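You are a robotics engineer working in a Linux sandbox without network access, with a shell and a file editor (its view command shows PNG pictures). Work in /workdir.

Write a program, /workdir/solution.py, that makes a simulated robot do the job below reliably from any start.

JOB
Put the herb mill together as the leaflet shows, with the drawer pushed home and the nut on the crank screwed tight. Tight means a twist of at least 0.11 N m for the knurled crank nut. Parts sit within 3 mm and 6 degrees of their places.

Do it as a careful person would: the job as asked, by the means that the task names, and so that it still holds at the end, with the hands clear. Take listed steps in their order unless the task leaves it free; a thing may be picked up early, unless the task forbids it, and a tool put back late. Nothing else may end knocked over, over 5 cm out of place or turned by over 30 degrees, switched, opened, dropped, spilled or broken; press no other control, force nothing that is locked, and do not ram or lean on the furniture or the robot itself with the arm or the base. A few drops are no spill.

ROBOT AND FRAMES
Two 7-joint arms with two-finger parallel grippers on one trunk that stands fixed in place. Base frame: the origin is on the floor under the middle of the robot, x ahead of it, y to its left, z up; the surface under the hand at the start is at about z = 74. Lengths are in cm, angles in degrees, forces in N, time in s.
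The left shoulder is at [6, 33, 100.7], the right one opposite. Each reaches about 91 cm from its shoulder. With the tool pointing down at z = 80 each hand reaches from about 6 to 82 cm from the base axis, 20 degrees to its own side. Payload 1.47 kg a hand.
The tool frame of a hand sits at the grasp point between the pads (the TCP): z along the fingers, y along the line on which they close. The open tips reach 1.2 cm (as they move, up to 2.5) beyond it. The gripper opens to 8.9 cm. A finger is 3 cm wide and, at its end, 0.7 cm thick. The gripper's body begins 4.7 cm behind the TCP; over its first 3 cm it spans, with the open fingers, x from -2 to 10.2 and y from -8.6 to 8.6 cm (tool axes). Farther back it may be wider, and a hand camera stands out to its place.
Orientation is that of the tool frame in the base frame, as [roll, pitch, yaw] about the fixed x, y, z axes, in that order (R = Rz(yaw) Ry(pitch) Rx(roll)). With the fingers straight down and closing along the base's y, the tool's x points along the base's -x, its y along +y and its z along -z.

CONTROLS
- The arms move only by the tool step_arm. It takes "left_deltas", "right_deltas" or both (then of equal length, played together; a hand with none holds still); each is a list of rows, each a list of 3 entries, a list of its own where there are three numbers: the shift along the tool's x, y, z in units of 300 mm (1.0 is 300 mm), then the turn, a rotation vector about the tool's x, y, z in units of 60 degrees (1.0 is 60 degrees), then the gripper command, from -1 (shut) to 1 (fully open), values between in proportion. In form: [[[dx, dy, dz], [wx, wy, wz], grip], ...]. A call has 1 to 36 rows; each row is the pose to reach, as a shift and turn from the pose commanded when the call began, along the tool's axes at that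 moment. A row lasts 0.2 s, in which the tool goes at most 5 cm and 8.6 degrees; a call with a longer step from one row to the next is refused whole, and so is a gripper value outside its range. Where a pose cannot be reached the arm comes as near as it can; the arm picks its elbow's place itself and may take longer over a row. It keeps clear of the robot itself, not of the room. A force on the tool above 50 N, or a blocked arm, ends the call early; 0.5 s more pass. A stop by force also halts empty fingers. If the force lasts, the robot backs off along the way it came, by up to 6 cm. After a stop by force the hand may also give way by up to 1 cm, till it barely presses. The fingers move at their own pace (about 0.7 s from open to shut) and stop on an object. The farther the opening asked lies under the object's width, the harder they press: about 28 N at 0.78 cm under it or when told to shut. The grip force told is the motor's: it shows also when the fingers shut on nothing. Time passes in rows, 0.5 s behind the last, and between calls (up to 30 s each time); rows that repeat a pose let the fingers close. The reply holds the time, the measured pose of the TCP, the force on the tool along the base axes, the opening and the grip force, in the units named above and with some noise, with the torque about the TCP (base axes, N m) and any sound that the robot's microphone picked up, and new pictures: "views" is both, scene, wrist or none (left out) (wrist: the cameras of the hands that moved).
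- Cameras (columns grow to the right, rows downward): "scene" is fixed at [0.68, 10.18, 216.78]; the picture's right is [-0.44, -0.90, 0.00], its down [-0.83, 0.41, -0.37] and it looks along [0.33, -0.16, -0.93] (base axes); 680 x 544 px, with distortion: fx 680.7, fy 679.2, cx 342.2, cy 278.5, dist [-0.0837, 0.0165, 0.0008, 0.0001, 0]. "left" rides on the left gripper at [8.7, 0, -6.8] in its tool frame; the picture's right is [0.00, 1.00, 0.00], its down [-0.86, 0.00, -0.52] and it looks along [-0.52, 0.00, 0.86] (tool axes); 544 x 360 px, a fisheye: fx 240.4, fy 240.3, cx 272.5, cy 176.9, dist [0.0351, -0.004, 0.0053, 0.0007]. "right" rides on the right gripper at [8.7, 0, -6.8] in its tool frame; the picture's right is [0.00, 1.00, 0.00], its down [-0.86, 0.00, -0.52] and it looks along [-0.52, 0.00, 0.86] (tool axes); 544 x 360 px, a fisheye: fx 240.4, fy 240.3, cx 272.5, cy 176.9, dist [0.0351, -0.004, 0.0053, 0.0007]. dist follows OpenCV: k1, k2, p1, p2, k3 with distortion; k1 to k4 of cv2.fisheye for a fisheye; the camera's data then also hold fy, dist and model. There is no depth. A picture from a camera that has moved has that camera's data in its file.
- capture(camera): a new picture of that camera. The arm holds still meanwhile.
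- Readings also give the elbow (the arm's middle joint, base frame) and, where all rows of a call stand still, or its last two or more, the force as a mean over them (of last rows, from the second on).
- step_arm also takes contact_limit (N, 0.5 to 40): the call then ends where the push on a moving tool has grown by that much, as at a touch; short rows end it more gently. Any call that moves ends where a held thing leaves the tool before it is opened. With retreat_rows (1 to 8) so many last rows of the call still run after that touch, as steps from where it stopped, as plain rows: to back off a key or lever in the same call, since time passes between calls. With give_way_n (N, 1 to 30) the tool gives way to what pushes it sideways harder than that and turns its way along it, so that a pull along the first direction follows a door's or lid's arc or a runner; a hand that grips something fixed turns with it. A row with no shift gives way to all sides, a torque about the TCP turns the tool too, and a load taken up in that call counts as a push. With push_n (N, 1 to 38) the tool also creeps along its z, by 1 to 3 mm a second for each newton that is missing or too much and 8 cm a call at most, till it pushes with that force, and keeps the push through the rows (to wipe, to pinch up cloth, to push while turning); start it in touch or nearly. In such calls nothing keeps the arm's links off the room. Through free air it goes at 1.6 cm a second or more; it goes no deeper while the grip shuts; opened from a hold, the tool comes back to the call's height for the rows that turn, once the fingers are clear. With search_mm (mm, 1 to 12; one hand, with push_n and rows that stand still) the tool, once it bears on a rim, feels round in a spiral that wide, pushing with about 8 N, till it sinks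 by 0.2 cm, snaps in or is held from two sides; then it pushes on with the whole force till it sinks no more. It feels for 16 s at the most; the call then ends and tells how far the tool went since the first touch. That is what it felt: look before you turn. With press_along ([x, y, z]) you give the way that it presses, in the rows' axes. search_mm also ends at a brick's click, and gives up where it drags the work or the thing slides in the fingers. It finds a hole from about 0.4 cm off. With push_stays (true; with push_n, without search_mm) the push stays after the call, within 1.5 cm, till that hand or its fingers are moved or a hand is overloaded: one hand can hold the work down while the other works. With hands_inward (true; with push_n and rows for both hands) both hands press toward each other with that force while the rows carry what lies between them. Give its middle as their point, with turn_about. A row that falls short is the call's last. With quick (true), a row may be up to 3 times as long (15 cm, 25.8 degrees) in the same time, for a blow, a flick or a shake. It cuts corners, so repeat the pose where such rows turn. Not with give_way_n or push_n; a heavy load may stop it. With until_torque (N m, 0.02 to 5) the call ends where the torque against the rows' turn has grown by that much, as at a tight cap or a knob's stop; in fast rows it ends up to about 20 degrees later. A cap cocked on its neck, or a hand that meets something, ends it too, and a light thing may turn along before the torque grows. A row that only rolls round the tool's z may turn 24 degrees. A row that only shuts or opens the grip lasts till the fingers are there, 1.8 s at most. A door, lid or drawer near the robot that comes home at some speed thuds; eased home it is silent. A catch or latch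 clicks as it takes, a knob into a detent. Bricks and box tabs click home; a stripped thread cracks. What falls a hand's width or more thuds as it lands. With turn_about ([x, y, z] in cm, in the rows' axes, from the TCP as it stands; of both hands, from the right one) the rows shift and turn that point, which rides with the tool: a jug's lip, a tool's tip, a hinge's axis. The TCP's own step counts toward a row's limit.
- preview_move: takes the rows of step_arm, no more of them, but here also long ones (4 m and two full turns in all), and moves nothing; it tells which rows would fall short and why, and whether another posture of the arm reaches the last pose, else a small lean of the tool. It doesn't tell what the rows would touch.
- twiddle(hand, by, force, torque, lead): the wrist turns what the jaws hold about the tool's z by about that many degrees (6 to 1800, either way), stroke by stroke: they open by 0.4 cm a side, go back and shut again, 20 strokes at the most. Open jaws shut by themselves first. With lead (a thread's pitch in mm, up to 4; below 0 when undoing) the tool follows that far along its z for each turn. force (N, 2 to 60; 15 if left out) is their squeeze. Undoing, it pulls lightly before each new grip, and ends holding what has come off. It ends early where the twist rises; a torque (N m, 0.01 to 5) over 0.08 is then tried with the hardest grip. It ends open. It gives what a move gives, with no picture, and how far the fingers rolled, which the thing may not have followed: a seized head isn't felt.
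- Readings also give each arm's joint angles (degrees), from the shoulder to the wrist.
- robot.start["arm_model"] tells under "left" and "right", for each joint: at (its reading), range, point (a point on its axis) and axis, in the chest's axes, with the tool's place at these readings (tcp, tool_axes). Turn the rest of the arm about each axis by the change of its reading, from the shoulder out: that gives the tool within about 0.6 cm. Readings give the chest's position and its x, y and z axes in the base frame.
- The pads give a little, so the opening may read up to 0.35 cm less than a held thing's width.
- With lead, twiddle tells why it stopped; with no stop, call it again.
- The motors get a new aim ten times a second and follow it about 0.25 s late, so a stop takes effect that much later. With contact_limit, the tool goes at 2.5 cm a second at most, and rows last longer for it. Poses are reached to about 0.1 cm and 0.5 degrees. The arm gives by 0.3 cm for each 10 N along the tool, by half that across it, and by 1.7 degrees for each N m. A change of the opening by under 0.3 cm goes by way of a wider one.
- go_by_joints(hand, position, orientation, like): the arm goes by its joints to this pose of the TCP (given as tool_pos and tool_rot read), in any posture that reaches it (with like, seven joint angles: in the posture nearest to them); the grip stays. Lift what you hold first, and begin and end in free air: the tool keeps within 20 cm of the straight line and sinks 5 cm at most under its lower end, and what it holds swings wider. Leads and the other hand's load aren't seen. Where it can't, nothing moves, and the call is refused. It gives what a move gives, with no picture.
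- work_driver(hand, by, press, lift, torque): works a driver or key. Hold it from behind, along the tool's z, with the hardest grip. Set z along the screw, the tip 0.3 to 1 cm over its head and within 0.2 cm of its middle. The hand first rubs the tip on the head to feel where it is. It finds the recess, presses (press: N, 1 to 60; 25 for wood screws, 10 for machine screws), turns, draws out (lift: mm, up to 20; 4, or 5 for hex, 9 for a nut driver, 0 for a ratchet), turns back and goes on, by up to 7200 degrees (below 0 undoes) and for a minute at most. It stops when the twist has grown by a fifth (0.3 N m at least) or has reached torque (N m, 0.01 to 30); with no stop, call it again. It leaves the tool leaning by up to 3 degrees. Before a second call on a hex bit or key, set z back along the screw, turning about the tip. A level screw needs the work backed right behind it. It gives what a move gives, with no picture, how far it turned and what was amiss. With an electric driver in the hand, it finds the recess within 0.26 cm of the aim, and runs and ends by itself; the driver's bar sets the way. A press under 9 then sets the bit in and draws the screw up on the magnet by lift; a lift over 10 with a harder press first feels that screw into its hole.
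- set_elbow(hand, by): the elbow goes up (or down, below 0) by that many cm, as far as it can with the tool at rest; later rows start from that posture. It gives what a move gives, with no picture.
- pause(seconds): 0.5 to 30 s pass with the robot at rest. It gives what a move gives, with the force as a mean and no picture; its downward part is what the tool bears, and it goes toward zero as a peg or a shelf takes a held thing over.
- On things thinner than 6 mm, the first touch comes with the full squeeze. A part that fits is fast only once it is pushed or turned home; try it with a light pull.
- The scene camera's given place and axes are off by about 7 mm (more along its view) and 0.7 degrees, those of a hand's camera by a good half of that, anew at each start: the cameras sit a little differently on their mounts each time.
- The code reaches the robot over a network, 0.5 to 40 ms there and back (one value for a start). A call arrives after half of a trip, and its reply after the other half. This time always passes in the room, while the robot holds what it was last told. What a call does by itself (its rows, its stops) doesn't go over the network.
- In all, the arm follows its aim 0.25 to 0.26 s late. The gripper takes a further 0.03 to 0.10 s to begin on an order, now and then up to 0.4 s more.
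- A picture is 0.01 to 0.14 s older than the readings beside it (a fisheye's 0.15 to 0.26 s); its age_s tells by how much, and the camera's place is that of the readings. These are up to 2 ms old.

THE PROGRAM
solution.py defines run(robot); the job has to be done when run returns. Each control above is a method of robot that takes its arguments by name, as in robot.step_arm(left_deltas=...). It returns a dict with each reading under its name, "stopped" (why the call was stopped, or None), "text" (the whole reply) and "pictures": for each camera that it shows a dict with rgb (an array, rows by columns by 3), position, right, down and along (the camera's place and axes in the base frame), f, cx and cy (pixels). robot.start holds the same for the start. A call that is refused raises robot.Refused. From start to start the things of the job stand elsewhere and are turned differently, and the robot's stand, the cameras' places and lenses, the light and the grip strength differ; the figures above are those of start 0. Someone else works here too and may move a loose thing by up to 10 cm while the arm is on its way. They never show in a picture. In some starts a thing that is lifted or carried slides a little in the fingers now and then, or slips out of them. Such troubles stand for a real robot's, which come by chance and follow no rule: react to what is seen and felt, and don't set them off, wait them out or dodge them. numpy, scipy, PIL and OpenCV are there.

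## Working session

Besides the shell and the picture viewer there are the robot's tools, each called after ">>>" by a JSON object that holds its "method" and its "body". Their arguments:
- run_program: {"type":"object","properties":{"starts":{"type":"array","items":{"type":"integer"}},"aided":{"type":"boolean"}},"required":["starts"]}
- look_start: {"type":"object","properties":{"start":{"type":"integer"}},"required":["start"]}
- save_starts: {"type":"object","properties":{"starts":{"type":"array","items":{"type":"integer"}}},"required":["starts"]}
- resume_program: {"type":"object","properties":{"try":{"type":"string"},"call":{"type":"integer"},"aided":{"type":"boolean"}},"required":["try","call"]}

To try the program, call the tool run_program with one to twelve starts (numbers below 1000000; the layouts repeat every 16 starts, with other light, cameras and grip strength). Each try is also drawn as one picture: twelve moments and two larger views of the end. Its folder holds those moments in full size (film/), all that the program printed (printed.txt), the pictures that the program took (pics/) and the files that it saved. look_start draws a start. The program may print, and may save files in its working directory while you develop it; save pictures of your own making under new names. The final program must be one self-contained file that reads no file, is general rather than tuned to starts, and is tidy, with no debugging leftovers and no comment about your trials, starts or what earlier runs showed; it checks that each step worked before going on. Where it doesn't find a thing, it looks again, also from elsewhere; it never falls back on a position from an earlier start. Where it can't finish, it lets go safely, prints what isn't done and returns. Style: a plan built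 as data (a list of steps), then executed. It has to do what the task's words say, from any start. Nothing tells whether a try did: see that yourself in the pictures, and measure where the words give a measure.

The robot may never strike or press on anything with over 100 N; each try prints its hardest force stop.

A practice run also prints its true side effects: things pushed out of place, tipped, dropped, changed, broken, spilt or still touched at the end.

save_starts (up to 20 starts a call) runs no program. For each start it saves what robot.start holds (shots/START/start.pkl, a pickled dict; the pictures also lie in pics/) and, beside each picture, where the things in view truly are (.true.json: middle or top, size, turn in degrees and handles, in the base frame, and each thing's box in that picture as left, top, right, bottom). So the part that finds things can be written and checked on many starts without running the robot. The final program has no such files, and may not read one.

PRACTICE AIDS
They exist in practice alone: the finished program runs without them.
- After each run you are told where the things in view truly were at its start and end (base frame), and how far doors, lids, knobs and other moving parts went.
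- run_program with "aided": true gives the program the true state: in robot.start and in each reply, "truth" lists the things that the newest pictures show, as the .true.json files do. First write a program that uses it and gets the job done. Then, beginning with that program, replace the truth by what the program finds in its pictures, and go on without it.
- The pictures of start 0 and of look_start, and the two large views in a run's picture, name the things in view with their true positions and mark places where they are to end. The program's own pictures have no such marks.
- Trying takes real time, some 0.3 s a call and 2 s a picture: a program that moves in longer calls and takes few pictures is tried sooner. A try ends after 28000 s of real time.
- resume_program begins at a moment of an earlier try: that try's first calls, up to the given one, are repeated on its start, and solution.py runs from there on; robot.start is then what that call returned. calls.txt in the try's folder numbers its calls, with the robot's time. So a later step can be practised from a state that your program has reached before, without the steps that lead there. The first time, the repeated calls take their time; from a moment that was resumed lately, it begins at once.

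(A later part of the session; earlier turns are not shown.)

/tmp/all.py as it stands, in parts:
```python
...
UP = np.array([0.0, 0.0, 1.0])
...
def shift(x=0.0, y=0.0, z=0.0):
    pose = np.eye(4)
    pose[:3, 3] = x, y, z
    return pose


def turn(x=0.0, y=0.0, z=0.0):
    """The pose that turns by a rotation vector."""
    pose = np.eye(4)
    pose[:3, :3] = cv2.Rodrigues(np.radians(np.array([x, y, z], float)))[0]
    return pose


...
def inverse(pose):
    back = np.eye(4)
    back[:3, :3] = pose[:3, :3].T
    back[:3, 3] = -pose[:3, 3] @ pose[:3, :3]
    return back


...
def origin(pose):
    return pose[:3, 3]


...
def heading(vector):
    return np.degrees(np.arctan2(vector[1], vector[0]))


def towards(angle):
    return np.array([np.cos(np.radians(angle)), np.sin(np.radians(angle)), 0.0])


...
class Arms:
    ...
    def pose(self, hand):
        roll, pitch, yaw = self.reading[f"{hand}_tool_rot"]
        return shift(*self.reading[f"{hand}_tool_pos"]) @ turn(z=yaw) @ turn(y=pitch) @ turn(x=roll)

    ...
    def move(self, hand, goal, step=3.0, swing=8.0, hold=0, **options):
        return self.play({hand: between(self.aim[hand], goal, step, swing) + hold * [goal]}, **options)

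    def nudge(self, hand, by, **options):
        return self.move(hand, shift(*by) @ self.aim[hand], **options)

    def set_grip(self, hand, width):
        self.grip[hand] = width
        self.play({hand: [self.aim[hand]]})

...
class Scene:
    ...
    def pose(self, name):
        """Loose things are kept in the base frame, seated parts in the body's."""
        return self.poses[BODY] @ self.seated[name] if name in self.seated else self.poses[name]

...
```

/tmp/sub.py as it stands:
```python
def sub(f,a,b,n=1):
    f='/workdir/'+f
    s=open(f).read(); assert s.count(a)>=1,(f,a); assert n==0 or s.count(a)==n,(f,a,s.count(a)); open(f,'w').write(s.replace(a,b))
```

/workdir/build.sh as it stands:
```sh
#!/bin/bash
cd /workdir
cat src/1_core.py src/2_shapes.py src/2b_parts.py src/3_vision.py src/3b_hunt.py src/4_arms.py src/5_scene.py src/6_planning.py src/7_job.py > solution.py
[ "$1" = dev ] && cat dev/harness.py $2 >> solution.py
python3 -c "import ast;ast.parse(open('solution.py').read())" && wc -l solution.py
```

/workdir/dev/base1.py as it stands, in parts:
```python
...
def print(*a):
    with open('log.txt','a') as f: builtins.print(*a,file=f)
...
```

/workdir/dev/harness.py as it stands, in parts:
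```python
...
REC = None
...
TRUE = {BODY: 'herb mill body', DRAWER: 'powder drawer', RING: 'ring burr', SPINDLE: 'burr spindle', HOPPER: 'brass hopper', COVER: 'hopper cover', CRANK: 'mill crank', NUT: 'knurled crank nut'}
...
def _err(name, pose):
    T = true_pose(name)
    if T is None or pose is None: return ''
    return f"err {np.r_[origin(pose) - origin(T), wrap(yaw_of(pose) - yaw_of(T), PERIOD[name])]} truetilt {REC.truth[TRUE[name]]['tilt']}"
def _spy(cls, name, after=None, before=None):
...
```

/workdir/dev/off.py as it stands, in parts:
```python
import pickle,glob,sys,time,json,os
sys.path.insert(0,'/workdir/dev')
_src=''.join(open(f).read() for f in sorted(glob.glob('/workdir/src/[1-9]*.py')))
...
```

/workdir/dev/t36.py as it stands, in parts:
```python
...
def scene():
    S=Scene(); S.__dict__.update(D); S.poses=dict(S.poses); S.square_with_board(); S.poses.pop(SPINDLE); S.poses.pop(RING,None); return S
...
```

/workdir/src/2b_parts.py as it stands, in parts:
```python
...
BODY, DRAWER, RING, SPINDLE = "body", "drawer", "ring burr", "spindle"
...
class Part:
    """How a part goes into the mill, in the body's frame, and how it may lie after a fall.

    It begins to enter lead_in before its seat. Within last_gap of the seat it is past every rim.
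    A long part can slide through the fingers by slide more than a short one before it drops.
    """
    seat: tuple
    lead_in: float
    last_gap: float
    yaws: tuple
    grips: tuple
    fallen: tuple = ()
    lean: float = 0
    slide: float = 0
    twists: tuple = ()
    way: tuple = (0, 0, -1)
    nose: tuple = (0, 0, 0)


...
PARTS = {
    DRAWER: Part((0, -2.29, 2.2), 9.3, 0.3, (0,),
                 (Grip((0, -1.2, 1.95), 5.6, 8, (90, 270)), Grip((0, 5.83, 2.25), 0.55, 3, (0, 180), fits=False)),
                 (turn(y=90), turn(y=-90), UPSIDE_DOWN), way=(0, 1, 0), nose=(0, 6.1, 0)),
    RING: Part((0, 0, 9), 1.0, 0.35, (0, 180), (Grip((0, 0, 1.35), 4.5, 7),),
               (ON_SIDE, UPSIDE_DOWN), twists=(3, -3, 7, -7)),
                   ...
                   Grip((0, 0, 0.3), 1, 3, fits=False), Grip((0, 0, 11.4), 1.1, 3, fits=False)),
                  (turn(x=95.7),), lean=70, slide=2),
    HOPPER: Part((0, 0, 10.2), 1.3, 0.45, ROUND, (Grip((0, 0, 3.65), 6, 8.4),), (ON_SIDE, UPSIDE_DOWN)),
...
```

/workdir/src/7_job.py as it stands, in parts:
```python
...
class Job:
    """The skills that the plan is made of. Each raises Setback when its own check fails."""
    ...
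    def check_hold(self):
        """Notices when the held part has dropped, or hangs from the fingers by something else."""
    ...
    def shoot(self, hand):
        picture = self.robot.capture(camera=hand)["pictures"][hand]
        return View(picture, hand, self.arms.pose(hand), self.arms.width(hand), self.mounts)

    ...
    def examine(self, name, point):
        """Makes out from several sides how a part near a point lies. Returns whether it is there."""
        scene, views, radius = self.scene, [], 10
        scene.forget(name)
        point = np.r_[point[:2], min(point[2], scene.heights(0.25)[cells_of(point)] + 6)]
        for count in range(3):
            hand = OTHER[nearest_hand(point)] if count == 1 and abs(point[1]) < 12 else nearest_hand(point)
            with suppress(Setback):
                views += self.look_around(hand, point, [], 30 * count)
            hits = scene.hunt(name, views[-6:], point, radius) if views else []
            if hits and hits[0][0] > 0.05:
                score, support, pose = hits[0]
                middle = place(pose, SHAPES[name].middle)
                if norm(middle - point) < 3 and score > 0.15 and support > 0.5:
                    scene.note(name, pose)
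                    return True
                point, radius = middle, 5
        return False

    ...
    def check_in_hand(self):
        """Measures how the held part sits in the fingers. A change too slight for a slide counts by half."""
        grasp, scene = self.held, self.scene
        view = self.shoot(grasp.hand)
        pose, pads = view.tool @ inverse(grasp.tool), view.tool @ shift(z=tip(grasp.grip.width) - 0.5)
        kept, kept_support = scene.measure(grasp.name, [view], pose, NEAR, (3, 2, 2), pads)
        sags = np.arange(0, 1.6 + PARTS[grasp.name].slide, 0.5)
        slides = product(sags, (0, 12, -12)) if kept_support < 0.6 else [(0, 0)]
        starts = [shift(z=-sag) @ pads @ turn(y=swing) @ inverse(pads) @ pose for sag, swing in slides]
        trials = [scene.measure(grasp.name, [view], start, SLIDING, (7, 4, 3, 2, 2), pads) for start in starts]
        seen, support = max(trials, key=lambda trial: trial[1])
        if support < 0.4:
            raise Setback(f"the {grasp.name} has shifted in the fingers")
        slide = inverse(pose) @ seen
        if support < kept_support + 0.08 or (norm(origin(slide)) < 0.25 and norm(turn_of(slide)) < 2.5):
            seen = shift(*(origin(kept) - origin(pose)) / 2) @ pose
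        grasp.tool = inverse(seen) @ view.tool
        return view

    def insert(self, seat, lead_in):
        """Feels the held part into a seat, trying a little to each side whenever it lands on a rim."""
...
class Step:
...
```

```bash
cd /workdir && cat > /tmp/ed.py <<'E'
import sys; sys.path.insert(0,'/workdir/dev')
from sub import sub
sub('src/2b_parts.py','lean=70, slide=2),','lean=70, slide=2.5),')
sub('src/2b_parts.py','A long part can slide through the fingers by slide more than a short one before it drops.','slide is how far it can slide down through the fingers before they close on a thinner end.')
sub('src/7_job.py','''        grasp, scene = self.held, self.scene
        view = self.shoot(grasp.hand)
''','''        grasp, scene = self.held, self.scene
        view, to_end = self.shoot(grasp.hand), PARTS[grasp.name].slide
''')
sub('src/7_job.py','''        sags = np.arange(0, 1.6 + PARTS[grasp.name].slide, 0.5)
''','''        sags = np.arange(to_end if view.width < grasp.grip.width - 0.25 else 0, to_end + 1.6, 0.5)
''')
sub('src/7_job.py','''        grasp.tool = inverse(seen) @ view.tool
''','''        grasp.tool, grasp.grip = inverse(seen) @ view.tool, replace(grasp.grip, width=view.width)
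''')
sub('src/7_job.py','''        scene, views, radius = self.scene, [], 10
''','''        scene, views, radius = self.scene, [], 10
        least_support = 0.44 if name == SPINDLE else 0.5
''')
sub('src/7_job.py','score > 0.15 and support > 0.5:','score > 0.15 and support > least_support:')
E
python /tmp/ed.py && cat > dev/x_drag.py <<'E'

PLAN = [PLAN[0], Step('room', Job.make_room), PLAN[3], PLAN[4], PLAN[-1]]
ATTEMPTS = 9
_pick = Job.pick
def _staged(self, name, goals, fitting):
    ok = _pick(self, name, goals, fitting)
    if not hasattr(self, 'mode'):
        y = REC.log[0][2]['truth']; y = [t for t in y if t['name'] == TRUE[BODY]][0]['centre'][1]
        self.mode = {15.0: 'drop', -3.2: 'slide', 10.3: 'drag', -3.7: 'dragslide', -1.3: 'slide'}[round(y, 1)]
    if ok and name == SPINDLE and self.mode:
        mode, self.mode, arms, hand = self.mode, None, self.arms, self.held.hand
        print('staging ' + mode)
        way = origin(self.scene.pose(BODY)) - origin(arms.aim[hand]); way = towards(heading(way) - 35)
        if mode != 'slide':
            arms.nudge(hand, 9 * way, step=0.5)
        up = {'slide': 3.2, 'drag': 1.2, 'dragslide': 3.2, 'drop': 0}[mode]
        if up:
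            arms.set_grip(hand, 3); arms.nudge(hand, up * UP); arms.set_grip(hand, 0)
        else:
            arms.nudge(hand, 4 * UP); arms.nudge(hand, -9 * way + [3, 0, 0])
            arms.move(hand, shift(*origin(arms.aim[hand]) - 4.2 * UP) @ turn(y=18) @ shift(*-origin(arms.aim[hand])) @ arms.aim[hand])
            arms.set_grip(hand, 4); arms.nudge(hand, 6 * UP, hold=3); arms.set_grip(hand, 0); self.check_hold()
    return ok
Job.pick = _staged
E
./build.sh dev dev/x_drag.py
```

```text
2326 solution.py
```

>>> {"method": "run_program", "body": {"starts": [197,198,200,196,195], "aided": true}}

```text
start 197: the program ran to its end; ended at 534 s after 342 calls; force stops 0; side effects: none; picture: runs/031_start197/film.png
truly, at the start (base frame, cm): herb mill body middle [61.2, 15.0, 78.8], turned -101.0 degrees; powder drawer middle [69.6, 51.0, 77.0], turned -93.0 degrees; ring burr middle [74.4, 8.9, 75.1], turned 103.0 degrees; burr spindle middle [73.3, 35.3, 81.4], turned -93.0 degrees; brass hopper middle [68.4, -15.1, 77.6], turned -77.0 degrees; hopper cover middle [71.9, 0.5, 75.2], turned -5.0 degrees; mill crank middle [44.1, -0.6, 75.9], turned -5.0 degrees; knurled crank nut middle [71.1, -29.3, 75.7], turned -85.0 degrees; burr board middle [69.3, 43.5, 75.5], turned -93.0 degrees; crank board middle [63.2, -18.6, 74.5], turned -87.0 degrees
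truly, at the end (base frame, cm): herb mill body middle [52.2, 10.4, 78.8], turned -101.0 degrees; powder drawer middle [66.2, 49.1, 77.0], turned -110.0 degrees; ring burr middle [52.3, 10.3, 84.1], turned -102.0 degrees; burr spindle middle [52.2, 10.4, 87.5], turned 127.0 degrees; brass hopper middle [68.4, -15.1, 77.6], turned -77.0 degrees; hopper cover middle [71.9, 0.5, 75.2], turned -5.0 degrees; mill crank middle [44.1, -0.6, 75.9], turned -5.0 degrees; knurled crank nut middle [71.1, -29.3, 75.7], turned -85.0 degrees; burr board middle [63.7, 42.0, 75.5], turned -109.0 degrees; crank board middle [63.2, -18.6, 74.5], turned -87.0 degrees
[174] seat the ring burr in the notches: the ring burr slipped out of the fingers
[266] staging drop
[278] set the spindle through the ring: the spindle slipped out of the fingers
[279] set the spindle through the ring: a move ended early: the arm does not reach that far
[438] set the spindle through the ring: the spindle does not go in
[534] The herb mill is put together.

start 198: the program ran to its end; ended at 345 s after 184 calls; force stops 0; side effects: none; picture: runs/031_start198/film.png
truly, at the start (base frame, cm): herb mill body middle [53.5, -3.2, 78.8], turned 51.0 degrees; powder drawer middle [59.4, 33.5, 77.0], turned -92.0 degrees; ring burr middle [70.9, 22.3, 75.7], turned -69.0 degrees; burr spindle middle [63.5, 17.8, 81.4], turned -92.0 degrees; brass hopper middle [68.2, 5.1, 76.8], turned 71.0 degrees; hopper cover middle [62.8, -28.6, 76.0], turned 179.0 degrees; mill crank middle [43.8, -30.0, 75.9], turned -47.0 degrees; knurled crank nut middle [61.9, -37.0, 75.7], turned 74.0 degrees
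truly, at the end (base frame, cm): herb mill body middle [53.5, -3.2, 78.8], turned 51.0 degrees; powder drawer middle [59.4, 33.5, 77.0], turned -92.0 degrees; ring burr middle [53.5, -3.1, 84.1], turned 51.0 degrees; burr spindle middle [53.5, -3.2, 87.5], turned -129.0 degrees; brass hopper middle [68.2, 5.1, 76.8], turned 71.0 degrees; hopper cover middle [62.8, -28.6, 76.0], turned 179.0 degrees; mill crank middle [43.8, -30.0, 75.9], turned -47.0 degrees; knurled crank nut middle [61.9, -37.0, 75.7], turned 74.0 degrees; crank board middle [60.7, -29.7, 74.5], turned -91.0 degrees; burr board middle [59.3, 26.0, 75.5], turned -92.0 degrees; mill leaflet middle [88.7, -26.5, 87.3], turned -99.0 degrees
[184] seat the ring burr in the notches: the ring burr is no longer where it was
[267] staging slide
[274] set the spindle through the ring: the spindle has slid in the fingers
[345] The herb mill is put together.

start 200: the program ran to its end; ended at 249 s after 158 calls; force stops 0; side effects: none; picture: runs/031_start200/film.png
truly, at the start (base frame, cm): herb mill body middle [42.6, 10.3, 78.8], turned -112.0 degrees; powder drawer middle [63.7, 49.7, 77.0], turned -88.0 degrees; ring burr middle [59.8, 17.5, 75.1], turned -35.0 degrees; burr spindle middle [68.8, 34.4, 81.4], turned -88.0 degrees; brass hopper middle [66.1, 5.7, 76.8], turned -76.0 degrees; hopper cover middle [56.6, -26.5, 76.0], turned -46.0 degrees; mill crank middle [41.2, -10.4, 75.9], turned -119.0 degrees; knurled crank nut middle [74.0, -6.9, 74.9], turned -76.0 degrees; crank board middle [59.1, -16.8, 74.5], turned -90.0 degrees
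truly, at the end (base frame, cm): herb mill body middle [42.6, 10.3, 78.8], turned -112.0 degrees; powder drawer middle [59.9, 49.3, 77.0], turned -102.0 degrees; ring burr middle [42.7, 10.3, 84.1], turned -112.0 degrees; burr spindle middle [42.6, 10.3, 87.5], turned -111.0 degrees; brass hopper middle [66.1, 5.7, 76.8], turned -76.0 degrees; hopper cover middle [56.6, -26.5, 76.0], turned -46.0 degrees; mill crank middle [41.2, -10.4, 75.9], turned -119.0 degrees; knurled crank nut middle [74.0, -6.9, 74.9], turned -76.0 degrees; burr board middle [58.2, 42.0, 75.5], turned -101.0 degrees; crank board middle [59.1, -16.8, 74.5], turned -90.0 degrees
[151] staging drag
[163] set the spindle through the ring: the spindle has slid in the fingers
[249] The herb mill is put together.

start 196: the program ran to its end; ended at 235 s after 144 calls; force stops 0; side effects: none; picture: runs/031_start196/film.png
truly, at the start (base frame, cm): herb mill body middle [58.7, -3.7, 78.8], turned -68.0 degrees; powder drawer middle [72.4, 2.4, 76.2], turned -180.0 degrees; ring burr middle [42.8, -13.1, 75.1], turned -1.0 degrees; burr spindle middle [67.7, 20.8, 81.4], turned -65.0 degrees; brass hopper middle [65.1, -18.9, 76.8], turned 62.0 degrees; hopper cover middle [42.6, -27.6, 75.2], turned 77.0 degrees; mill crank middle [38.7, -49.3, 75.9], turned 33.0 degrees; knurled crank nut middle [66.2, -48.3, 75.7], turned -65.0 degrees; crank board middle [61.8, -39.8, 74.5], turned -90.0 degrees
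truly, at the end (base frame, cm): herb mill body middle [58.7, -3.7, 78.8], turned -68.0 degrees; powder drawer middle [72.4, 2.4, 76.2], turned -180.0 degrees; ring burr middle [58.7, -3.8, 84.1], turned 111.0 degrees; burr spindle middle [58.7, -3.7, 87.5], turned -114.0 degrees; brass hopper middle [65.1, -18.9, 76.8], turned 62.0 degrees; hopper cover middle [42.6, -27.6, 75.2], turned 77.0 degrees; mill crank middle [38.7, -49.3, 75.9], turned 33.0 degrees; knurled crank nut middle [66.2, -48.3, 75.7], turned -65.0 degrees; crank board middle [61.8, -39.8, 74.5], turned -90.0 degrees; burr board middle [55.4, 22.6, 75.5], turned -79.0 degrees
[141] staging dragslide
[153] set the spindle through the ring: the spindle has slid in the fingers
[159] set the spindle through the ring: the stand is no longer where it was
[235] The herb mill is put together.

start 195: the program ran to its end; ended at 219 s after 128 calls; force stops 0; side effects: none; picture: runs/031_start195/film.png
truly, at the start (base frame, cm): herb mill body middle [58.5, -1.3, 78.8], turned -86.0 degrees; powder drawer middle [67.6, 30.7, 77.0], turned -72.0 degrees; ring burr middle [44.2, 8.5, 75.1], turned -7.0 degrees; burr spindle middle [67.8, 19.7, 81.4], turned -102.0 degrees; brass hopper middle [45.6, -3.6, 76.8], turned 35.0 degrees; hopper cover middle [53.4, -38.9, 76.0], turned -113.0 degrees; mill crank middle [72.7, 3.1, 75.9], turned 97.0 degrees; knurled crank nut middle [51.1, -14.1, 74.9], turned -33.0 degrees; crank board middle [59.4, -32.6, 74.5], turned -96.0 degrees
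truly, at the end (base frame, cm): herb mill body middle [58.5, -1.3, 78.8], turned -86.0 degrees; powder drawer middle [67.6, 30.7, 77.0], turned -72.0 degrees; ring burr middle [58.6, -1.3, 84.1], turned 94.0 degrees; burr spindle middle [58.6, -1.3, 87.5], turned -131.0 degrees; brass hopper middle [33.1, 11.6, 76.8], turned 65.0 degrees; hopper cover middle [53.4, -38.9, 76.0], turned -113.0 degrees; mill crank middle [72.7, 3.1, 75.9], turned 97.0 degrees; knurled crank nut middle [51.1, -14.1, 74.9], turned -33.0 degrees; crank board middle [59.4, -32.6, 74.5], turned -96.0 degrees; burr board middle [65.1, 28.5, 75.5], turned -102.0 degrees; mill leaflet middle [87.4, -24.8, 87.3], turned -87.0 degrees
[141] staging slide
[148] set the spindle through the ring: the spindle has slid in the fingers
[219] The herb mill is put together.
```

```bash
cd /workdir && cp solution_batch029.py.bak solution.py; for s in 200 196 195; do echo "== $s"; awk '/staging/{f=1} f' runs/031_start$s/log.txt | grep -v " found \|genexpr\|listcomp\|go_b\|STEP survey\|STEP recover" | sed 's/  */ /g; s/(left hand): the push on the tool//; s/ truetilt/ tt/' | cut -c1-190 | head -32; done
```

```text
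== 200
[ 151 #101] staging drag
[ 155 #102] step mount/fetch {} l [59.99 33.21 86.19] F[4.3, 0.1, 1.4] w1.19 []
[ 163 #107] step mount/present/carry {'contact_limit': 4} l [42.61 10.29 96.06] F[-0.3, 0.8, -1.9] w1.22 []
[ 163 #108] measure check_in_hand spindle 0.22 [42.55 10.21 85.05] yaw 68.0 tilt 0.5 moved [-0.11 -0.06 0.01] err [-1.15 0.31 1.25 1.98] tt 0
[ 163 #108] measure check_in_hand spindle 0.29 [42.45 10.13 85.05] yaw 67.9 tilt 2.0 moved [-0.22 -0.14 0.01] err [-1.25 0.23 1.25 1.92] tt 0
[ 163 #108] measure check_in_hand spindle 0.39 [44.36 9.6 85.67] yaw 67.8 tilt 7.9 moved [-0.04 0.04 0.43] err [ 0.66 -0.3 1.87 1.85] tt 0
[ 163 #108] measure check_in_hand spindle 0.24 [41.28 10.9 85.55] yaw 67.8 tilt 11.4 moved [ 0.36 -0.07 0.33] err [-2.42 1. 1.75 1.83] tt 0
[ 163 #108] measure check_in_hand spindle 0.33 [43.14 10.14 85.26] yaw 67.9 tilt 1.4 moved [ 0.48 -0.13 0.73] err [-0.56 0.24 1.46 1.92] tt 0
[ 163 #108] measure check_in_hand spindle 0.47 [44.51 9.57 85.14] yaw 68.0 tilt 7.2 moved [0.11 0. 0.4 ] err [ 0.81 -0.33 1.34 2.02] tt 0
[ 163 #108] measure check_in_hand spindle 0.28 [41.74 10.68 84.95] yaw 68.1 tilt 9.9 moved [ 0.82 -0.29 0.23] err [-1.96 0.78 1.15 2.1 ] tt 0
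[ 163 #108] measure check_in_hand spindle 0.39 [43.26 10.04 84.68] yaw 68.1 tilt 0.8 moved [ 0.6 -0.23 0.65] err [-0.44 0.14 0.88 2.14] tt 0
[ 163 #108] measure check_in_hand spindle 0.45 [44.48 9.56 85.07] yaw 68.0 tilt 7.2 moved [ 0.08 -0. 0.83] err [ 0.78 -0.34 1.27 2.04] tt 0
[ 163 #108] measure check_in_hand spindle 0.31 [41.67 10.5 84.19] yaw 68.2 tilt 7.2 moved [ 0.75 -0.47 -0.03] err [-2.03 0.6 0.39 2.23] tt 0
[ 163 #108] measure check_in_hand spindle 0.38 [43.04 10.16 84.3 ] yaw 68.1 tilt 1.0 moved [ 0.38 -0.11 0.76] err [-0.66 0.26 0.5 2.13] tt 0
[ 163 #108] measure check_in_hand spindle 0.47 [44.21 9.65 84.58] yaw 68.1 tilt 5.0 moved [-0.19 0.08 0.84] err [ 0.51 -0.25 0.78 2.07] tt 0
[ 163 #108] measure check_in_hand spindle 0.41 [41.82 10.57 84.52] yaw 67.8 tilt 11.9 moved [ 0.9 -0.4 0.8] err [-1.88 0.67 0.72 1.83] tt 0
[ 163 #108] measure check_in_hand spindle 0.54 [43.41 10.03 83.63] yaw 68.0 tilt 0.5 moved [ 0.75 -0.24 0.59] err [-0.29 0.13 -0.17 2.04] tt 0
[ 163 #108] measure check_in_hand spindle 0.47 [44.19 9.63 84.48] yaw 67.9 tilt 5.6 moved [-0.21 0.06 1.24] err [ 0.49 -0.27 0.68 1.93] tt 0
[ 163 #108] measure check_in_hand spindle 0.36 [41.42 10.93 83.26] yaw 67.9 tilt 9.9 moved [ 0.49 -0.04 0.04] err [-2.28 1.03 -0.54 1.93] tt 0
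[ 163 #108] measure check_in_hand spindle 0.55 [43.46 10. 83.65] yaw 68.0 tilt 0.4 moved [ 0.8 -0.27 1.11] err [-0.24 0.1 -0.15 2.03] tt 0
[ 163 #108] measure check_in_hand spindle 0.42 [44.33 9.58 83.19] yaw 68.0 tilt 6.9 moved [-0.07 0.01 0.45] err [ 0.63 -0.32 -0.61 2.01] tt 0
[ 163 #108] measure check_in_hand spindle 0.37 [41.93 10.44 83.57] yaw 68.1 tilt 11.1 moved [ 1. -0.53 0.84] err [-1.77 0.54 -0.23 2.1 ] tt 0
[ 163 #108] measure check_in_hand spindle 0.42 [43.23 10.04 83.32] yaw 68.0 tilt 3.3 moved [ 0.57 -0.23 1.28] err [-0.47 0.14 -0.48 2.02] tt 0
[ 163 #108] measure check_in_hand spindle 0.40 [44.64 9.44 83.05] yaw 68.0 tilt 9.5 moved [ 0.24 -0.13 0.8 ] err [ 0.94 -0.46 -0.75 1.98] tt 0
[ 163 #108] measure check_in_hand spindle 0.36 [41.95 10.5 83.4 ] yaw 68.0 tilt 11.1 moved [ 1.03 -0.47 1.18] err [-1.75 0.6 -0.4 2. ] tt 0
[ 163 #108] measure check_in_hand spindle 0.43 [43.07 10.09 82.77] yaw 68.1 tilt 3.5 moved [ 0.4 -0.18 1.24] err [-0.63 0.19 -1.03 2.05] tt 0
[ 163 #108] measure check_in_hand spindle 0.23 [44.43 9.58 82.15] yaw 68.0 tilt 9.4 moved [0.03 0.01 0.41] err [ 0.73 -0.32 -1.65 2.02] tt 0
[ 163 #108] measure check_in_hand spindle 0.21 [41.85 10.54 82.04] yaw 67.9 tilt 10.4 moved [ 0.92 -0.43 0.32] err [-1.85 0.64 -1.76 1.93] tt 0
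[ 163 #108] measure check_in_hand spindle 0.29 [42.91 10.25 82.1 ] yaw 68.0 tilt 2.8 moved [ 0.25 -0.02 1.06] err [-0.79 0.35 -1.7 1.99] tt 0
[ 163 #108] measure check_in_hand spindle 0.29 [44.44 9.53 81.64] yaw 67.8 tilt 8.5 moved [ 0.05 -0.04 0.4 ] err [ 0.74 -0.37 -2.16 1.76] tt 0
[ 163 #108] measure check_in_hand spindle 0.31 [42.37 10.33 82.24] yaw 68.2 tilt 8.8 moved [ 1.44 -0.64 1.02] err [-1.33 0.43 -1.56 2.21] tt 0
[ 163 #108] set the spindle through the ring: the spindle has slid in the fingers
== 196
[ 141 #81] staging dragslide
[ 152 #87] step mount/present/carry {'contact_limit': 4} l [58.48 -3.98 97.43] F[0.9, 0.1, -0.4] w0.76 ['stopped in row 2 (left hand): the force on the tool changed by as much as was asked']
[ 153 #89] measure check_in_hand spindle 0.33 [58.69 -3.84 86.88] yaw 66.4 tilt 0.8 moved [ 0.12 -0.09 0.01] err [-0.41 0.66 3.18 1.39] tt 2
[ 153 #89] measure check_in_hand spindle 0.50 [59.12 -4.53 85.04] yaw 66.4 tilt 1.5 moved [ 0.55 -0.78 0.66] err [ 0.02 -0.03 1.34 1.38] tt 2
[ 153 #89] measure check_in_hand spindle 0.53 [59.72 -5.41 85.24] yaw 66.2 tilt 8.9 moved [ 0.05 -0.16 0.68] err [ 0.62 -0.91 1.54 1.16] tt 2
[ 153 #89] measure check_in_hand spindle 0.48 [58.08 -3. 84.9 ] yaw 65.9 tilt 9.7 moved [ 0.62 -0.76 0.32] err [-1.02 1.5 1.2 0.9 ] tt 2
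[ 153 #89] measure check_in_hand spindle 0.60 [59.19 -4.66 84.52] yaw 66.4 tilt 2.5 moved [ 0.62 -0.91 0.65] err [ 0.09 -0.16 0.82 1.37] tt 2
[ 153 #89] measure check_in_hand spindle 0.51 [59.67 -5.28 84.69] yaw 66.2 tilt 8.9 moved [-0. -0.02 0.63] err [ 0.57 -0.78 0.99 1.18] tt 2
[ 153 #89] measure check_in_hand spindle 0.42 [57.87 -3.05 84.87] yaw 65.8 tilt 11.9 moved [ 0.41 -0.8 0.79] err [-1.23 1.45 1.17 0.81] tt 2
[ 153 #89] measure check_in_hand spindle 0.62 [59.08 -4.53 84.26] yaw 66.4 tilt 0.2 moved [ 0.52 -0.78 0.88] err [-0.02 -0.03 0.56 1.36] tt 2
[ 153 #89] measure check_in_hand spindle 0.47 [59.44 -4.98 83.98] yaw 66.3 tilt 7.0 moved [-0.24 0.28 0.41] err [ 0.34 -0.48 0.28 1.27] tt 2
[ 153 #89] measure check_in_hand spindle 0.49 [57.74 -2.9 84.52] yaw 65.8 tilt 12.8 moved [ 0.28 -0.65 0.94] err [-1.36 1.6 0.82 0.78] tt 2
[ 153 #89] measure check_in_hand spindle 0.71 [58.84 -4.21 83.44] yaw 66.4 tilt 1.4 moved [ 0.28 -0.46 0.57] err [-0.26 0.29 -0.26 1.41] tt 2
[ 153 #89] measure check_in_hand spindle 0.44 [59.73 -5.38 83.42] yaw 65.9 tilt 11.4 moved [ 0.05 -0.13 0.36] err [ 0.63 -0.88 -0.28 0.88] tt 2
[ 153 #89] measure check_in_hand spindle 0.48 [57.62 -2.34 83.24] yaw 65.8 tilt 11.9 moved [ 0.16 -0.09 0.16] err [-1.48 2.16 -0.46 0.77] tt 2
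[ 153 #89] set the spindle through the ring: the spindle has slid in the fingers
[ 153 #89] PUT spindle [67.67 20.79 75. ] 0
[ 159 #91] step unload/put_down/carry {'contact_limit': 4} l [66.9 20.96 93.48] F[0.7, -0.3, -1.9] w0.76 []
[ 159 #92] measure check_in_hand spindle 0.80 [67.74 20.83 79.04] yaw 114.6 tilt 0.1 moved [-0.03 0.03 0. ] err [-0.16 0.03 -0.26 1.59] tt 1
[ 159 #92] measure check_in_hand spindle 0.81 [67.77 20.83 79.27] yaw 114.6 tilt 0.8 moved [0. 0.03 0.23] err [-0.13 0.03 -0.03 1.61] tt 1
[ 159 #92] set the spindle through the ring: the stand is no longer where it was
[ 159 #92] PUT spindle [61.31 15.66 75. ] 0
[ 163 #94] step unload/put_down/carry {'contact_limit': 4} l [60.7 16.23 93.37] F[-0.5, -0.3, -2.0] w0.76 []
[ 163 #95] measure check_in_hand spindle 0.78 [61.42 15.96 78.92] yaw 101.2 tilt 0.3 moved [-0.01 0.02 -0. ] err [-0.28 0.06 -0.28 1.15] tt 1
[ 163 #95] measure check_in_hand spindle 0.78 [61.45 15.95 79.09] yaw 101.2 tilt 0.8 moved [0.02 0.01 0.16] err [-0.25 0.05 -0.11 1.16] tt 1
[ 169 #99] step unload/put_down/insert {'contact_limit': 3} l [60.49 15.9 89.17] F[0.1, 1.1, 0.1] w0.76 ['stopped in row 13 (left hand): the force on the tool changed by as much as was asked
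[ 169 #99] INSERTED spindle [-0.04 0.08 -0.27]
[ 187 #114] STEP mount spindle real 300
[ 202 #118] measure update spindle 0.79 [61.44 15.63 75. ] yaw 96.5 tilt 0.0 moved [ 0.04 0. -0. ] err [ 0.04 0.03 0. -3.55] tt 0
[ 206 #120] measure update spindle 0.73 [61.34 15.61 75. ] yaw 100.4 tilt 0.0 moved [-0.1 -0.02 -0. ] err [-0.06 0.01 0. 0.42] tt 0
[ 209 #122] step mount/fetch/pick {'contact_limit': 5} l [61.39 15.69 86.04] F[0.7, -0.2, 0.4] w3.57 []
[ 213 #127] PICK spindle True left lean 0 twist -1 w 1.2 goal [58.7 -3.77 81. ] [8.3, 27.3, 10.7, 98.9, -6.0, 54.1, 2.1] err [-0.06 0.06 -0.03 0.8 ] tt 0
== 195
[ 141 #79] staging slide
[ 148 #84] step mount/present/carry {'contact_limit': 4} l [58.63 -1.49 96.02] F[0.3, -0.4, -1.6] w0.75 []
[ 148 #85] measure check_in_hand spindle 0.32 [58.73 -1.53 84.99] yaw 49.6 tilt 0.7 moved [ 0.1 -0.07 -0. ] err [ 0.13 -0.13 3.29 0.6 ] tt 1
[ 148 #85] measure check_in_hand spindle 0.51 [58.84 -1.68 82.52] yaw 49.6 tilt 0.7 moved [ 0.21 -0.21 0.02] err [ 0.24 -0.28 0.82 0.6 ] tt 1
[ 148 #85] measure check_in_hand spindle 0.42 [59.8 -2.59 82.64] yaw 49.6 tilt 9.4 moved [-0.25 0.09 -0.05] err [ 1.2 -1.19 0.94 0.6 ] tt 1
[ 148 #85] measure check_in_hand spindle 0.53 [57.84 -0.79 82.89] yaw 49.4 tilt 9.8 moved [ 0.64 -0.54 0.2 ] err [-0.76 0.61 1.19 0.41] tt 1
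[ 148 #85] measure check_in_hand spindle 0.55 [58.68 -1.53 82.27] yaw 49.6 tilt 0.8 moved [ 0.05 -0.06 0.28] err [ 0.08 -0.13 0.57 0.6 ] tt 1
[ 148 #85] measure check_in_hand spindle 0.43 [60.12 -2.81 82.44] yaw 49.6 tilt 12.4 moved [ 0.06 -0.13 0.25] err [ 1.52 -1.41 0.74 0.65] tt 1
[ 148 #85] measure check_in_hand spindle 0.47 [57.69 -0.64 82.5 ] yaw 49.3 tilt 11.2 moved [ 0.49 -0.39 0.31] err [-0.91 0.76 0.8 0.35] tt 1
[ 148 #85] measure check_in_hand spindle 0.58 [58.53 -1.35 81.86] yaw 49.6 tilt 1.4 moved [-0.1 0.11 0.36] err [-0.07 0.05 0.16 0.6 ] tt 1
[ 148 #85] measure check_in_hand spindle 0.46 [60.22 -2.89 81.85] yaw 49.7 tilt 12.4 moved [ 0.17 -0.22 0.16] err [ 1.62 -1.49 0.15 0.67] tt 1
[ 148 #85] measure check_in_hand spindle 0.49 [57.58 -0.63 81.92] yaw 49.4 tilt 11.5 moved [ 0.37 -0.38 0.22] err [-1.02 0.77 0.22 0.43] tt 1
[ 148 #85] measure check_in_hand spindle 0.45 [58.47 -1.4 81.24] yaw 49.6 tilt 3.0 moved [-0.16 0.06 0.25] err [-0.13 0. -0.46 0.59] tt 1
[ 148 #85] measure check_in_hand spindle 0.51 [60. -2.78 81.6 ] yaw 49.6 tilt 10.1 moved [-0.05 -0.11 0.41] err [ 1.4 -1.38 -0.1 0.64] tt 1
[ 148 #85] measure check_in_hand spindle 0.48 [57.39 -0.53 81.51] yaw 49.6 tilt 12.6 moved [ 0.19 -0.28 0.32] err [-1.21 0.87 -0.19 0.62] tt 1
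[ 148 #85] set the spindle through the ring: the spindle has slid in the fingers
[ 148 #85] PUT spindle [67.78 19.76 75. ] 0
[ 154 #87] step unload/put_down/carry {'contact_limit': 4} l [67.6 19.92 93.2 ] F[0.0, -0.1, -1.4] w0.75 []
[ 154 #88] measure check_in_hand spindle 0.75 [67.73 19.88 79.03] yaw 77.8 tilt 0.4 moved [ 0.01 0. -0. ] err [-0.07 -0.02 0.13 0.79] tt 1
[ 154 #88] measure check_in_hand spindle 0.76 [67.72 19.89 79. ] yaw 77.8 tilt 0.4 moved [ 0. 0.01 -0.04] err [-0.08 -0.01 0.1 0.78] tt 1
[ 158 #91] step unload/put_down/insert {'contact_limit': 3} l [67.57 19.84 89.29] F[0.2, -0.1, 0.5] w0.75 ['stopped in row 13 (left hand): the force on the tool changed by as much as was ask
[ 158 #91] INSERTED spindle [0.03 0.09 0.13]
[ 177 #106] STEP mount spindle real 287
[ 193 #110] measure update spindle 0.62 [67.68 19.81 75. ] yaw 80.0 tilt 0.0 moved [-0.03 0. -0. ] err [-0.02 0.01 0. 3.02] tt 0
[ 196 #112] measure update spindle 0.68 [67.74 19.77 75. ] yaw 79.0 tilt 0.0 moved [ 0.06 -0.04 -0. ] err [ 0.04 -0.03 0. 1.95] tt 0
[ 199 #114] step mount/fetch/pick {'contact_limit': 5} l [67.78 19.64 85.93] F[-0.1, -0.5, 0.9] w3.65 []
[ 202 #119] PICK spindle True left lean 0 twist -0 w 1.19 goal [58.54 -1.35 81. ] [10.7, 37.2, 2.0, 82.6, -1.7, 60.2, 1.1] err [ 0.01 0.07 -0.09 0.9 ] tt 1
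[ 208 #121] step mount/present/carry {'contact_limit': 4} l [58.58 -1.38 96.15] F[-0.2, -1.1, -2.2] w1.19 []
[ 208 #122] measure check_in_hand spindle 0.50 [58.62 -1.44 85.13] yaw 49.5 tilt 0.5 moved [ 0.02 -0.05 0.01] err [ 0.02 -0.04 -0.07 0.5 ] tt 1
[ 208 #122] measure check_in_hand spindle 0.61 [58.68 -1.5 85.24] yaw 49.5 tilt 1.4 moved [ 0.09 -0.11 0.11] err [ 0.08 -0.1 0.04 0.5 ] tt 1
[ 208 #122] measure check_in_hand spindle 0.43 [60.08 -2.71 85.34] yaw 49.5 tilt 12.1 moved [ 0.06 -0.1 0.01] err [ 1.48 -1.31 0.14 0.46] tt 1
[ 208 #122] measure check_in_hand spindle 0.37 [57.47 -0.44 85.65] yaw 49.1 tilt 12.3 moved [ 0.3 -0.26 0.33] err [-1.13 0.96 0.45 0.11] tt 1
```

```bash
cd /workdir && for s in 197; do echo "== $s"; awk '/staging/{f=1} f' runs/031_start$s/log.txt | grep -v " found \|genexpr\|listcomp\|go_b\|STEP survey\|STEP recover" | sed 's/  */ /g; s/(left hand): the push on the tool//; s/ truetilt/ tt/' | cut -c1-180 | awk '/mount\/insert/{n++; if(n>4 && n<18) next} 1' | head -70; done
```

```text
== 197
[ 266 #140] staging drop
[ 270 #141] step mount/fetch {} l [64.75 33.05 86.2 ] F[3.7, -0.6, 1.4] w1.2 []
[ 274 #144] step mount/fetch {} l [76.37 35.35 89.76] F[-0.9, -0.8, -1.5] w1.2 ['left hand out of reach, approached as far as the arm can: row 1 (row 1: the arm is stretched; short
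[ 276 #146] step mount/fetch {} l [76.28 35.38 90.15] F[0.4, 0.2, 0.1] w4.02 ['left hand out of reach, approached as far as the arm can: row 1 (row 1: the arm is stretched; short b
[ 278 #148] set the spindle through the ring: the spindle slipped out of the fingers
[ 279 #149] step recover/survey/park {} l [76. 35.29 91.48] F[-0.1, -0.3, 0.4] w0.0 ['left hand out of reach, approached as far as the arm can: row 1 (row 1: the arm is stretched; 
[ 279 #149] set the spindle through the ring: a move ended early: the arm does not reach that far
[ 296 #162] SUSPECTS spindle [[74.0, 36.0, 76.0], [61.0, 76.0, 76.0], [48.0, 76.0, 76.0]] [76.19 35.34 85.62] [70.2, 36.3, 75.6]
[ 321 #170] HUNT 3v r10 score 0.26 spindle 0.54 [70.15 36.42 75.43] tilt 93 [[70.2, 36.3, 75.6], 93]
[ 321 #170] HUNT 3v r10 score 0.19 spindle 0.48 [70.14 36.5 76.12] tilt 99 [[70.2, 36.3, 75.6], 93]
[ 335 #176] HUNT 6v r5 score 0.26 spindle 0.57 [70.14 36.29 75.47] tilt 93 [[70.2, 36.3, 75.6], 93]
[ 335 #176] HUNT 6v r5 score 0.20 spindle 0.51 [70.23 36.61 76.04] tilt 97 [[70.2, 36.3, 75.6], 93]
[ 335 #176] STEP mount spindle real 483
[ 349 #182] HUNT 3v r10 score 0.32 spindle 0.57 [70.17 36.3 75.6 ] tilt 93 [[70.2, 36.3, 75.6], 93]
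[ 349 #182] HUNT 3v r10 score 0.12 spindle 0.41 [70.18 36.58 76.39] tilt 100 [[70.2, 36.3, 75.6], 93]
[ 354 #184] measure update spindle 0.62 [76.5 35.08 75.95] yaw -100.4 tilt 93.0 moved [-0.02 0.05 0.04] err [ 6.3 -1.22 2.35 0.58] tt 93
[ 357 #186] step mount/fetch/pick {'contact_limit': 5} l [70.02 36.63 78.05] F[0.1, 0.3, 0.0] w2.95 []
[ 360 #190] PICK spindle True left lean 70 twist -14 w 1.18 goal [52.22 10.35 81. ] [-16.8, 37.2, 13.5, 106.5, 8.1, 16.8, -25.7] err [ 6.28 -1.25 2.28 0.04] tt 93
[ 366 #192] step mount/present/carry {'contact_limit': 4} l [53.76 12.14 91.43] F[0.8, 0.1, -1.3] w1.17 []
[ 366 #193] measure check_in_hand spindle 0.52 [52.03 10.19 84.97] yaw -56.0 tilt 0.9 moved [-0.05 -0.04 0. ] err [-0.07 -0.01 0.07 -1.98] tt 4
[ 366 #193] measure check_in_hand spindle 0.61 [52.03 10.18 84.95] yaw -56.0 tilt 2.8 moved [-0.05 -0.05 -0.02] err [-0.07 -0.02 0.05 -1.99] tt 4
[ 366 #193] measure check_in_hand spindle 0.49 [52. 10.16 85.05] yaw -56.1 tilt 3.1 moved [-0.88 -0.99 0.09] err [-0.1 -0.04 0.15 -2.08] tt 4
[ 366 #193] measure check_in_hand spindle 0.62 [51.9 10.03 84.99] yaw -56.0 tilt 6.3 moved [ 0.6 0.69 -0.23] err [-0.2 -0.17 0.09 -1.99] tt 4
[ 366 #193] measure check_in_hand spindle 0.34 [51.58 9.72 84.55] yaw -56.0 tilt 4.1 moved [-0.5 -0.51 0.09] err [-0.52 -0.48 -0.35 -2. ] tt 4
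[ 366 #193] measure check_in_hand spindle 0.37 [52.79 11.27 84.48] yaw -55.8 tilt 10.9 moved [-0.08 0.12 0.03] err [ 0.69 1.07 -0.42 -1.84] tt 4
[ 366 #193] measure check_in_hand spindle 0.45 [51.14 9.21 84.79] yaw -55.8 tilt 12.2 moved [-0.16 -0.13 0.07] err [-0.96 -0.99 -0.11 -1.8 ] tt 4
[ 366 #193] measure check_in_hand spindle 0.29 [52.12 10.33 83.99] yaw -56.0 tilt 1.4 moved [0.04 0.09 0.03] err [ 0.02 0.13 -0.91 -2.05] tt 4
[ 366 #193] measure check_in_hand spindle 0.23 [52.85 11.31 83.92] yaw -55.9 tilt 9.8 moved [-0.03 0.15 -0.03] err [ 0.75 1.11 -0.98 -1.86] tt 4
[ 366 #193] measure check_in_hand spindle 0.35 [51.07 9.14 84.43] yaw -55.7 tilt 14.7 moved [-0.23 -0.2 0.21] err [-1.03 -1.06 -0.47 -1.68] tt 4
[ 366 #193] measure check_in_hand spindle 0.40 [52.95 11.28 83.29] yaw -56.1 tilt 2.9 moved [ 0.87 1.05 -0.18] err [ 0.85 1.08 -1.61 -2.06] tt 4
[ 366 #193] measure check_in_hand spindle 0.28 [53.22 11.57 83.48] yaw -55.8 tilt 10.0 moved [0.35 0.42 0.02] err [ 1.12 1.37 -1.42 -1.79] tt 4
[ 366 #193] measure check_in_hand spindle 0.27 [51.13 9.29 83.61] yaw -55.7 tilt 16.5 moved [-0.17 -0.05 -0.11] err [-0.97 -0.91 -1.29 -1.68] tt 4
[ 366 #193] measure check_in_hand spindle 0.40 [51.89 10.24 82.84] yaw -56.1 tilt 2.4 moved [-0.19 0. -0.12] err [-0.21 0.04 -2.06 -2.14] tt 4
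[ 366 #193] measure check_in_hand spindle 0.40 [52.15 10.53 83.08] yaw -56.0 tilt 3.9 moved [-0.72 -0.62 0.12] err [ 0.05 0.33 -1.82 -1.98] tt 4
[ 366 #193] measure check_in_hand spindle 0.37 [50.64 8.65 83.36] yaw -55.2 tilt 20.2 moved [-0.66 -0.69 0.14] err [-1.46 -1.55 -1.54 -1.22] tt 4
[ 366 #193] measure check_in_hand spindle 0.34 [51.48 9.73 82.49] yaw -56.1 tilt 7.2 moved [-0.6 -0.51 0.03] err [-0.62 -0.47 -2.41 -2.07] tt 4
[ 366 #193] measure check_in_hand spindle 0.18 [52.03 10.38 82.63] yaw -56.0 tilt 3.5 moved [-0.85 -0.77 0.17] err [-0.07 0.18 -2.27 -1.99] tt 4
[ 366 #193] measure check_in_hand spindle 0.26 [50.91 9.02 83.07] yaw -55.7 tilt 15.6 moved [-0.39 -0.32 0.34] err [-1.19 -1.18 -1.83 -1.68] tt 4
[ 366 #193] measure check_in_hand spindle 0.24 [52.09 10.29 81.89] yaw -56.0 tilt 1.2 moved [ 0.01 0.06 -0.08] err [-0.01 0.09 -3.01 -2.01] tt 4
[ 366 #193] measure check_in_hand spindle 0.26 [52.13 10.55 81.82] yaw -56.0 tilt 4.4 moved [-0.74 -0.61 -0.14] err [ 0.03 0.35 -3.08 -2.02] tt 4
[ 366 #193] measure check_in_hand spindle 0.27 [51.02 9.12 82.21] yaw -55.7 tilt 14.5 moved [-0.28 -0.22 -0.01] err [-1.08 -1.08 -2.69 -1.65] tt 4
[ 366 #193] measure check_in_hand spindle 0.20 [52.28 10.45 81.41] yaw -56.1 tilt 0.4 moved [ 0.2 0.22 -0.06] err [ 0.18 0.25 -3.49 -2.12] tt 4
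[ 366 #193] measure check_in_hand spindle 0.25 [51.61 9.68 81.39] yaw -56.0 tilt 1.9 moved [-1.27 -1.47 -0.07] err [-0.49 -0.52 -3.51 -2. ] tt 4
[ 366 #193] measure check_in_hand spindle 0.36 [51.79 9.69 81.71] yaw -55.7 tilt 10.6 moved [ 0.49 0.35 -0.01] err [-0.31 -0.51 -3.19 -1.74] tt 4
[ 366 #193] measure check_in_hand spindle 0.33 [51.98 10.33 80.97] yaw -56.2 tilt 1.3 moved [-0.1 0.09 0.01] err [-0.12 0.13 -3.93 -2.21] tt 4
[ 366 #193] measure check_in_hand spindle 0.47 [51.74 9.76 80.91] yaw -56.0 tilt 3.8 moved [-1.14 -1.39 -0.04] err [-0.36 -0.44 -3.99 -2.03] tt 4
[ 366 #193] measure check_in_hand spindle 0.38 [51.58 9.53 81.11] yaw -55.9 tilt 9.1 moved [ 0.28 0.19 -0.12] err [-0.52 -0.67 -3.79 -1.87] tt 4
[ 366 #193] measure check_body body 0.68 [52.33 10.43 74. ] yaw -101.0 tilt 0.0 moved [ 0.11 0.09 -0. ] err [ 0.13 0.03 0. -0.02] tt 0
[ 370 #196] step mount/insert {'contact_limit': 3} l [53.7 12.04 90. ] F[0.8, 0.8, 0.4] w1.17 ['stopped in row 3 (left hand): the force on the tool changed by as much as was asked'
[ 373 #200] step mount/insert {'contact_limit': 3} l [53.7 11.77 89.99] F[0.1, 0.6, -0.1] w1.17 ['stopped in row 3 (left hand): the force on the tool changed by as much as was aske
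[ 377 #204] step mount/insert {'contact_limit': 3} l [53.48 11.75 90. ] F[0.8, 0.6, 0.3] w1.17 ['stopped in row 4 (left hand): the force on the tool changed by as much as was asked
[ 381 #209] step mount/insert {'contact_limit': 3} l [53.59 11.96 90. ] F[-0.4, -0.6, -0.7] w1.17 ['stopped in row 3 (left hand): the force on the tool changed by as much as was as
[ 433 #270] step mount/insert {'contact_limit': 3} l [54.03 12.17 89.57] F[0.3, 0.3, -0.8] w1.13 ['stopped in row 4 (left hand): the force on the tool changed by as much as was ask
[ 436 #274] step mount/insert {'contact_limit': 3} l [54.01 11.83 89.99] F[0.2, 0.0, 0.7] w1.13 ['stopped in row 2 (left hand): the force on the tool changed by as much as was aske
[ 438 #276] set the spindle through the ring: the spindle does not go in
[ 438 #276] PUT spindle [65.36 33.03 75. ] 0
[ 447 #278] step unload/put_down/carry {'contact_limit': 4} l [65.05 30.99 85.73] F[0.6, -0.3, -0.8] w1.13 []
[ 447 #279] measure check_in_hand spindle 0.73 [65.22 33.03 78.98] yaw 161.0 tilt 0.3 moved [ 0.05 -0.03 -0.04] err [ 0.02 -0.57 0.08 -1.96] tt 1
[ 447 #279] measure check_in_hand spindle 0.73 [65.22 33.04 78.98] yaw 161.0 tilt 0.3 moved [ 0.04 -0.02 -0.04] err [ 0.02 -0.56 0.08 -1.95] tt 1
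[ 452 #284] step unload/put_down/insert {'contact_limit': 3} l [65.25 30.84 83.75] F[0.2, -1.0, -0.9] w1.19 ['stopped in row 5 (left hand): the force on the tool changed by as much
[ 457 #290] step unload/put_down/insert {'contact_limit': 3} l [65.17 31.11 83.77] F[0.1, -0.1, -0.5] w1.19 ['stopped in row 4 (left hand): the force on the tool changed by as much
[ 462 #296] step unload/put_down/insert {'contact_limit': 3} l [65.3 31.17 83.74] F[1.1, 1.6, -0.7] w1.19 ['stopped in row 4 (left hand): the force on the tool changed by as much a
[ 467 #302] step unload/put_down/insert {'contact_limit': 3} l [65.36 30.96 83.78] F[-0.4, -1.0, -0.1] w1.19 ['stopped in row 4 (left hand): the force on the tool changed by as muc
[ 471 #305] step unload/put_down/insert {'contact_limit': 3} l [65.23 30.9 81.85] F[0.6, -0.3, -0.9] w1.15 ['stopped in row 12 (left hand): the force on the tool changed by as much
[ 471 #305] INSERTED spindle [-0.07 0.02 0.13]
[ 492 #320] STEP mount spindle real 692
[ 507 #324] measure update spindle 0.75 [65.31 33.02 75. ] yaw 71.9 tilt 0.0 moved [-0.01 -0.05 -0. ] err [ 0.01 0.02 0. -2.06] tt 0
[ 511 #326] measure update spindle 0.67 [65.34 33.05 75. ] yaw 71.2 tilt 0.0 moved [ 0.04 0.03 -0. ] err [ 0.04 0.05 0. -2.75] tt 0
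[ 514 #328] step mount/fetch/pick {'contact_limit': 5} l [65.29 33.08 86.15] F[0.6, 0.1, -0.8] w3.59 []
[ 516 #331] PICK spindle True left lean 0 twist -4 w 1.17 goal [52.22 10.35 81. ] [3.3, 29.8, -4.2, 94.3, 2.8, 56.2, -6.2] err [-0.01 -0.08 0.01 -3.2 ] tt 0
```

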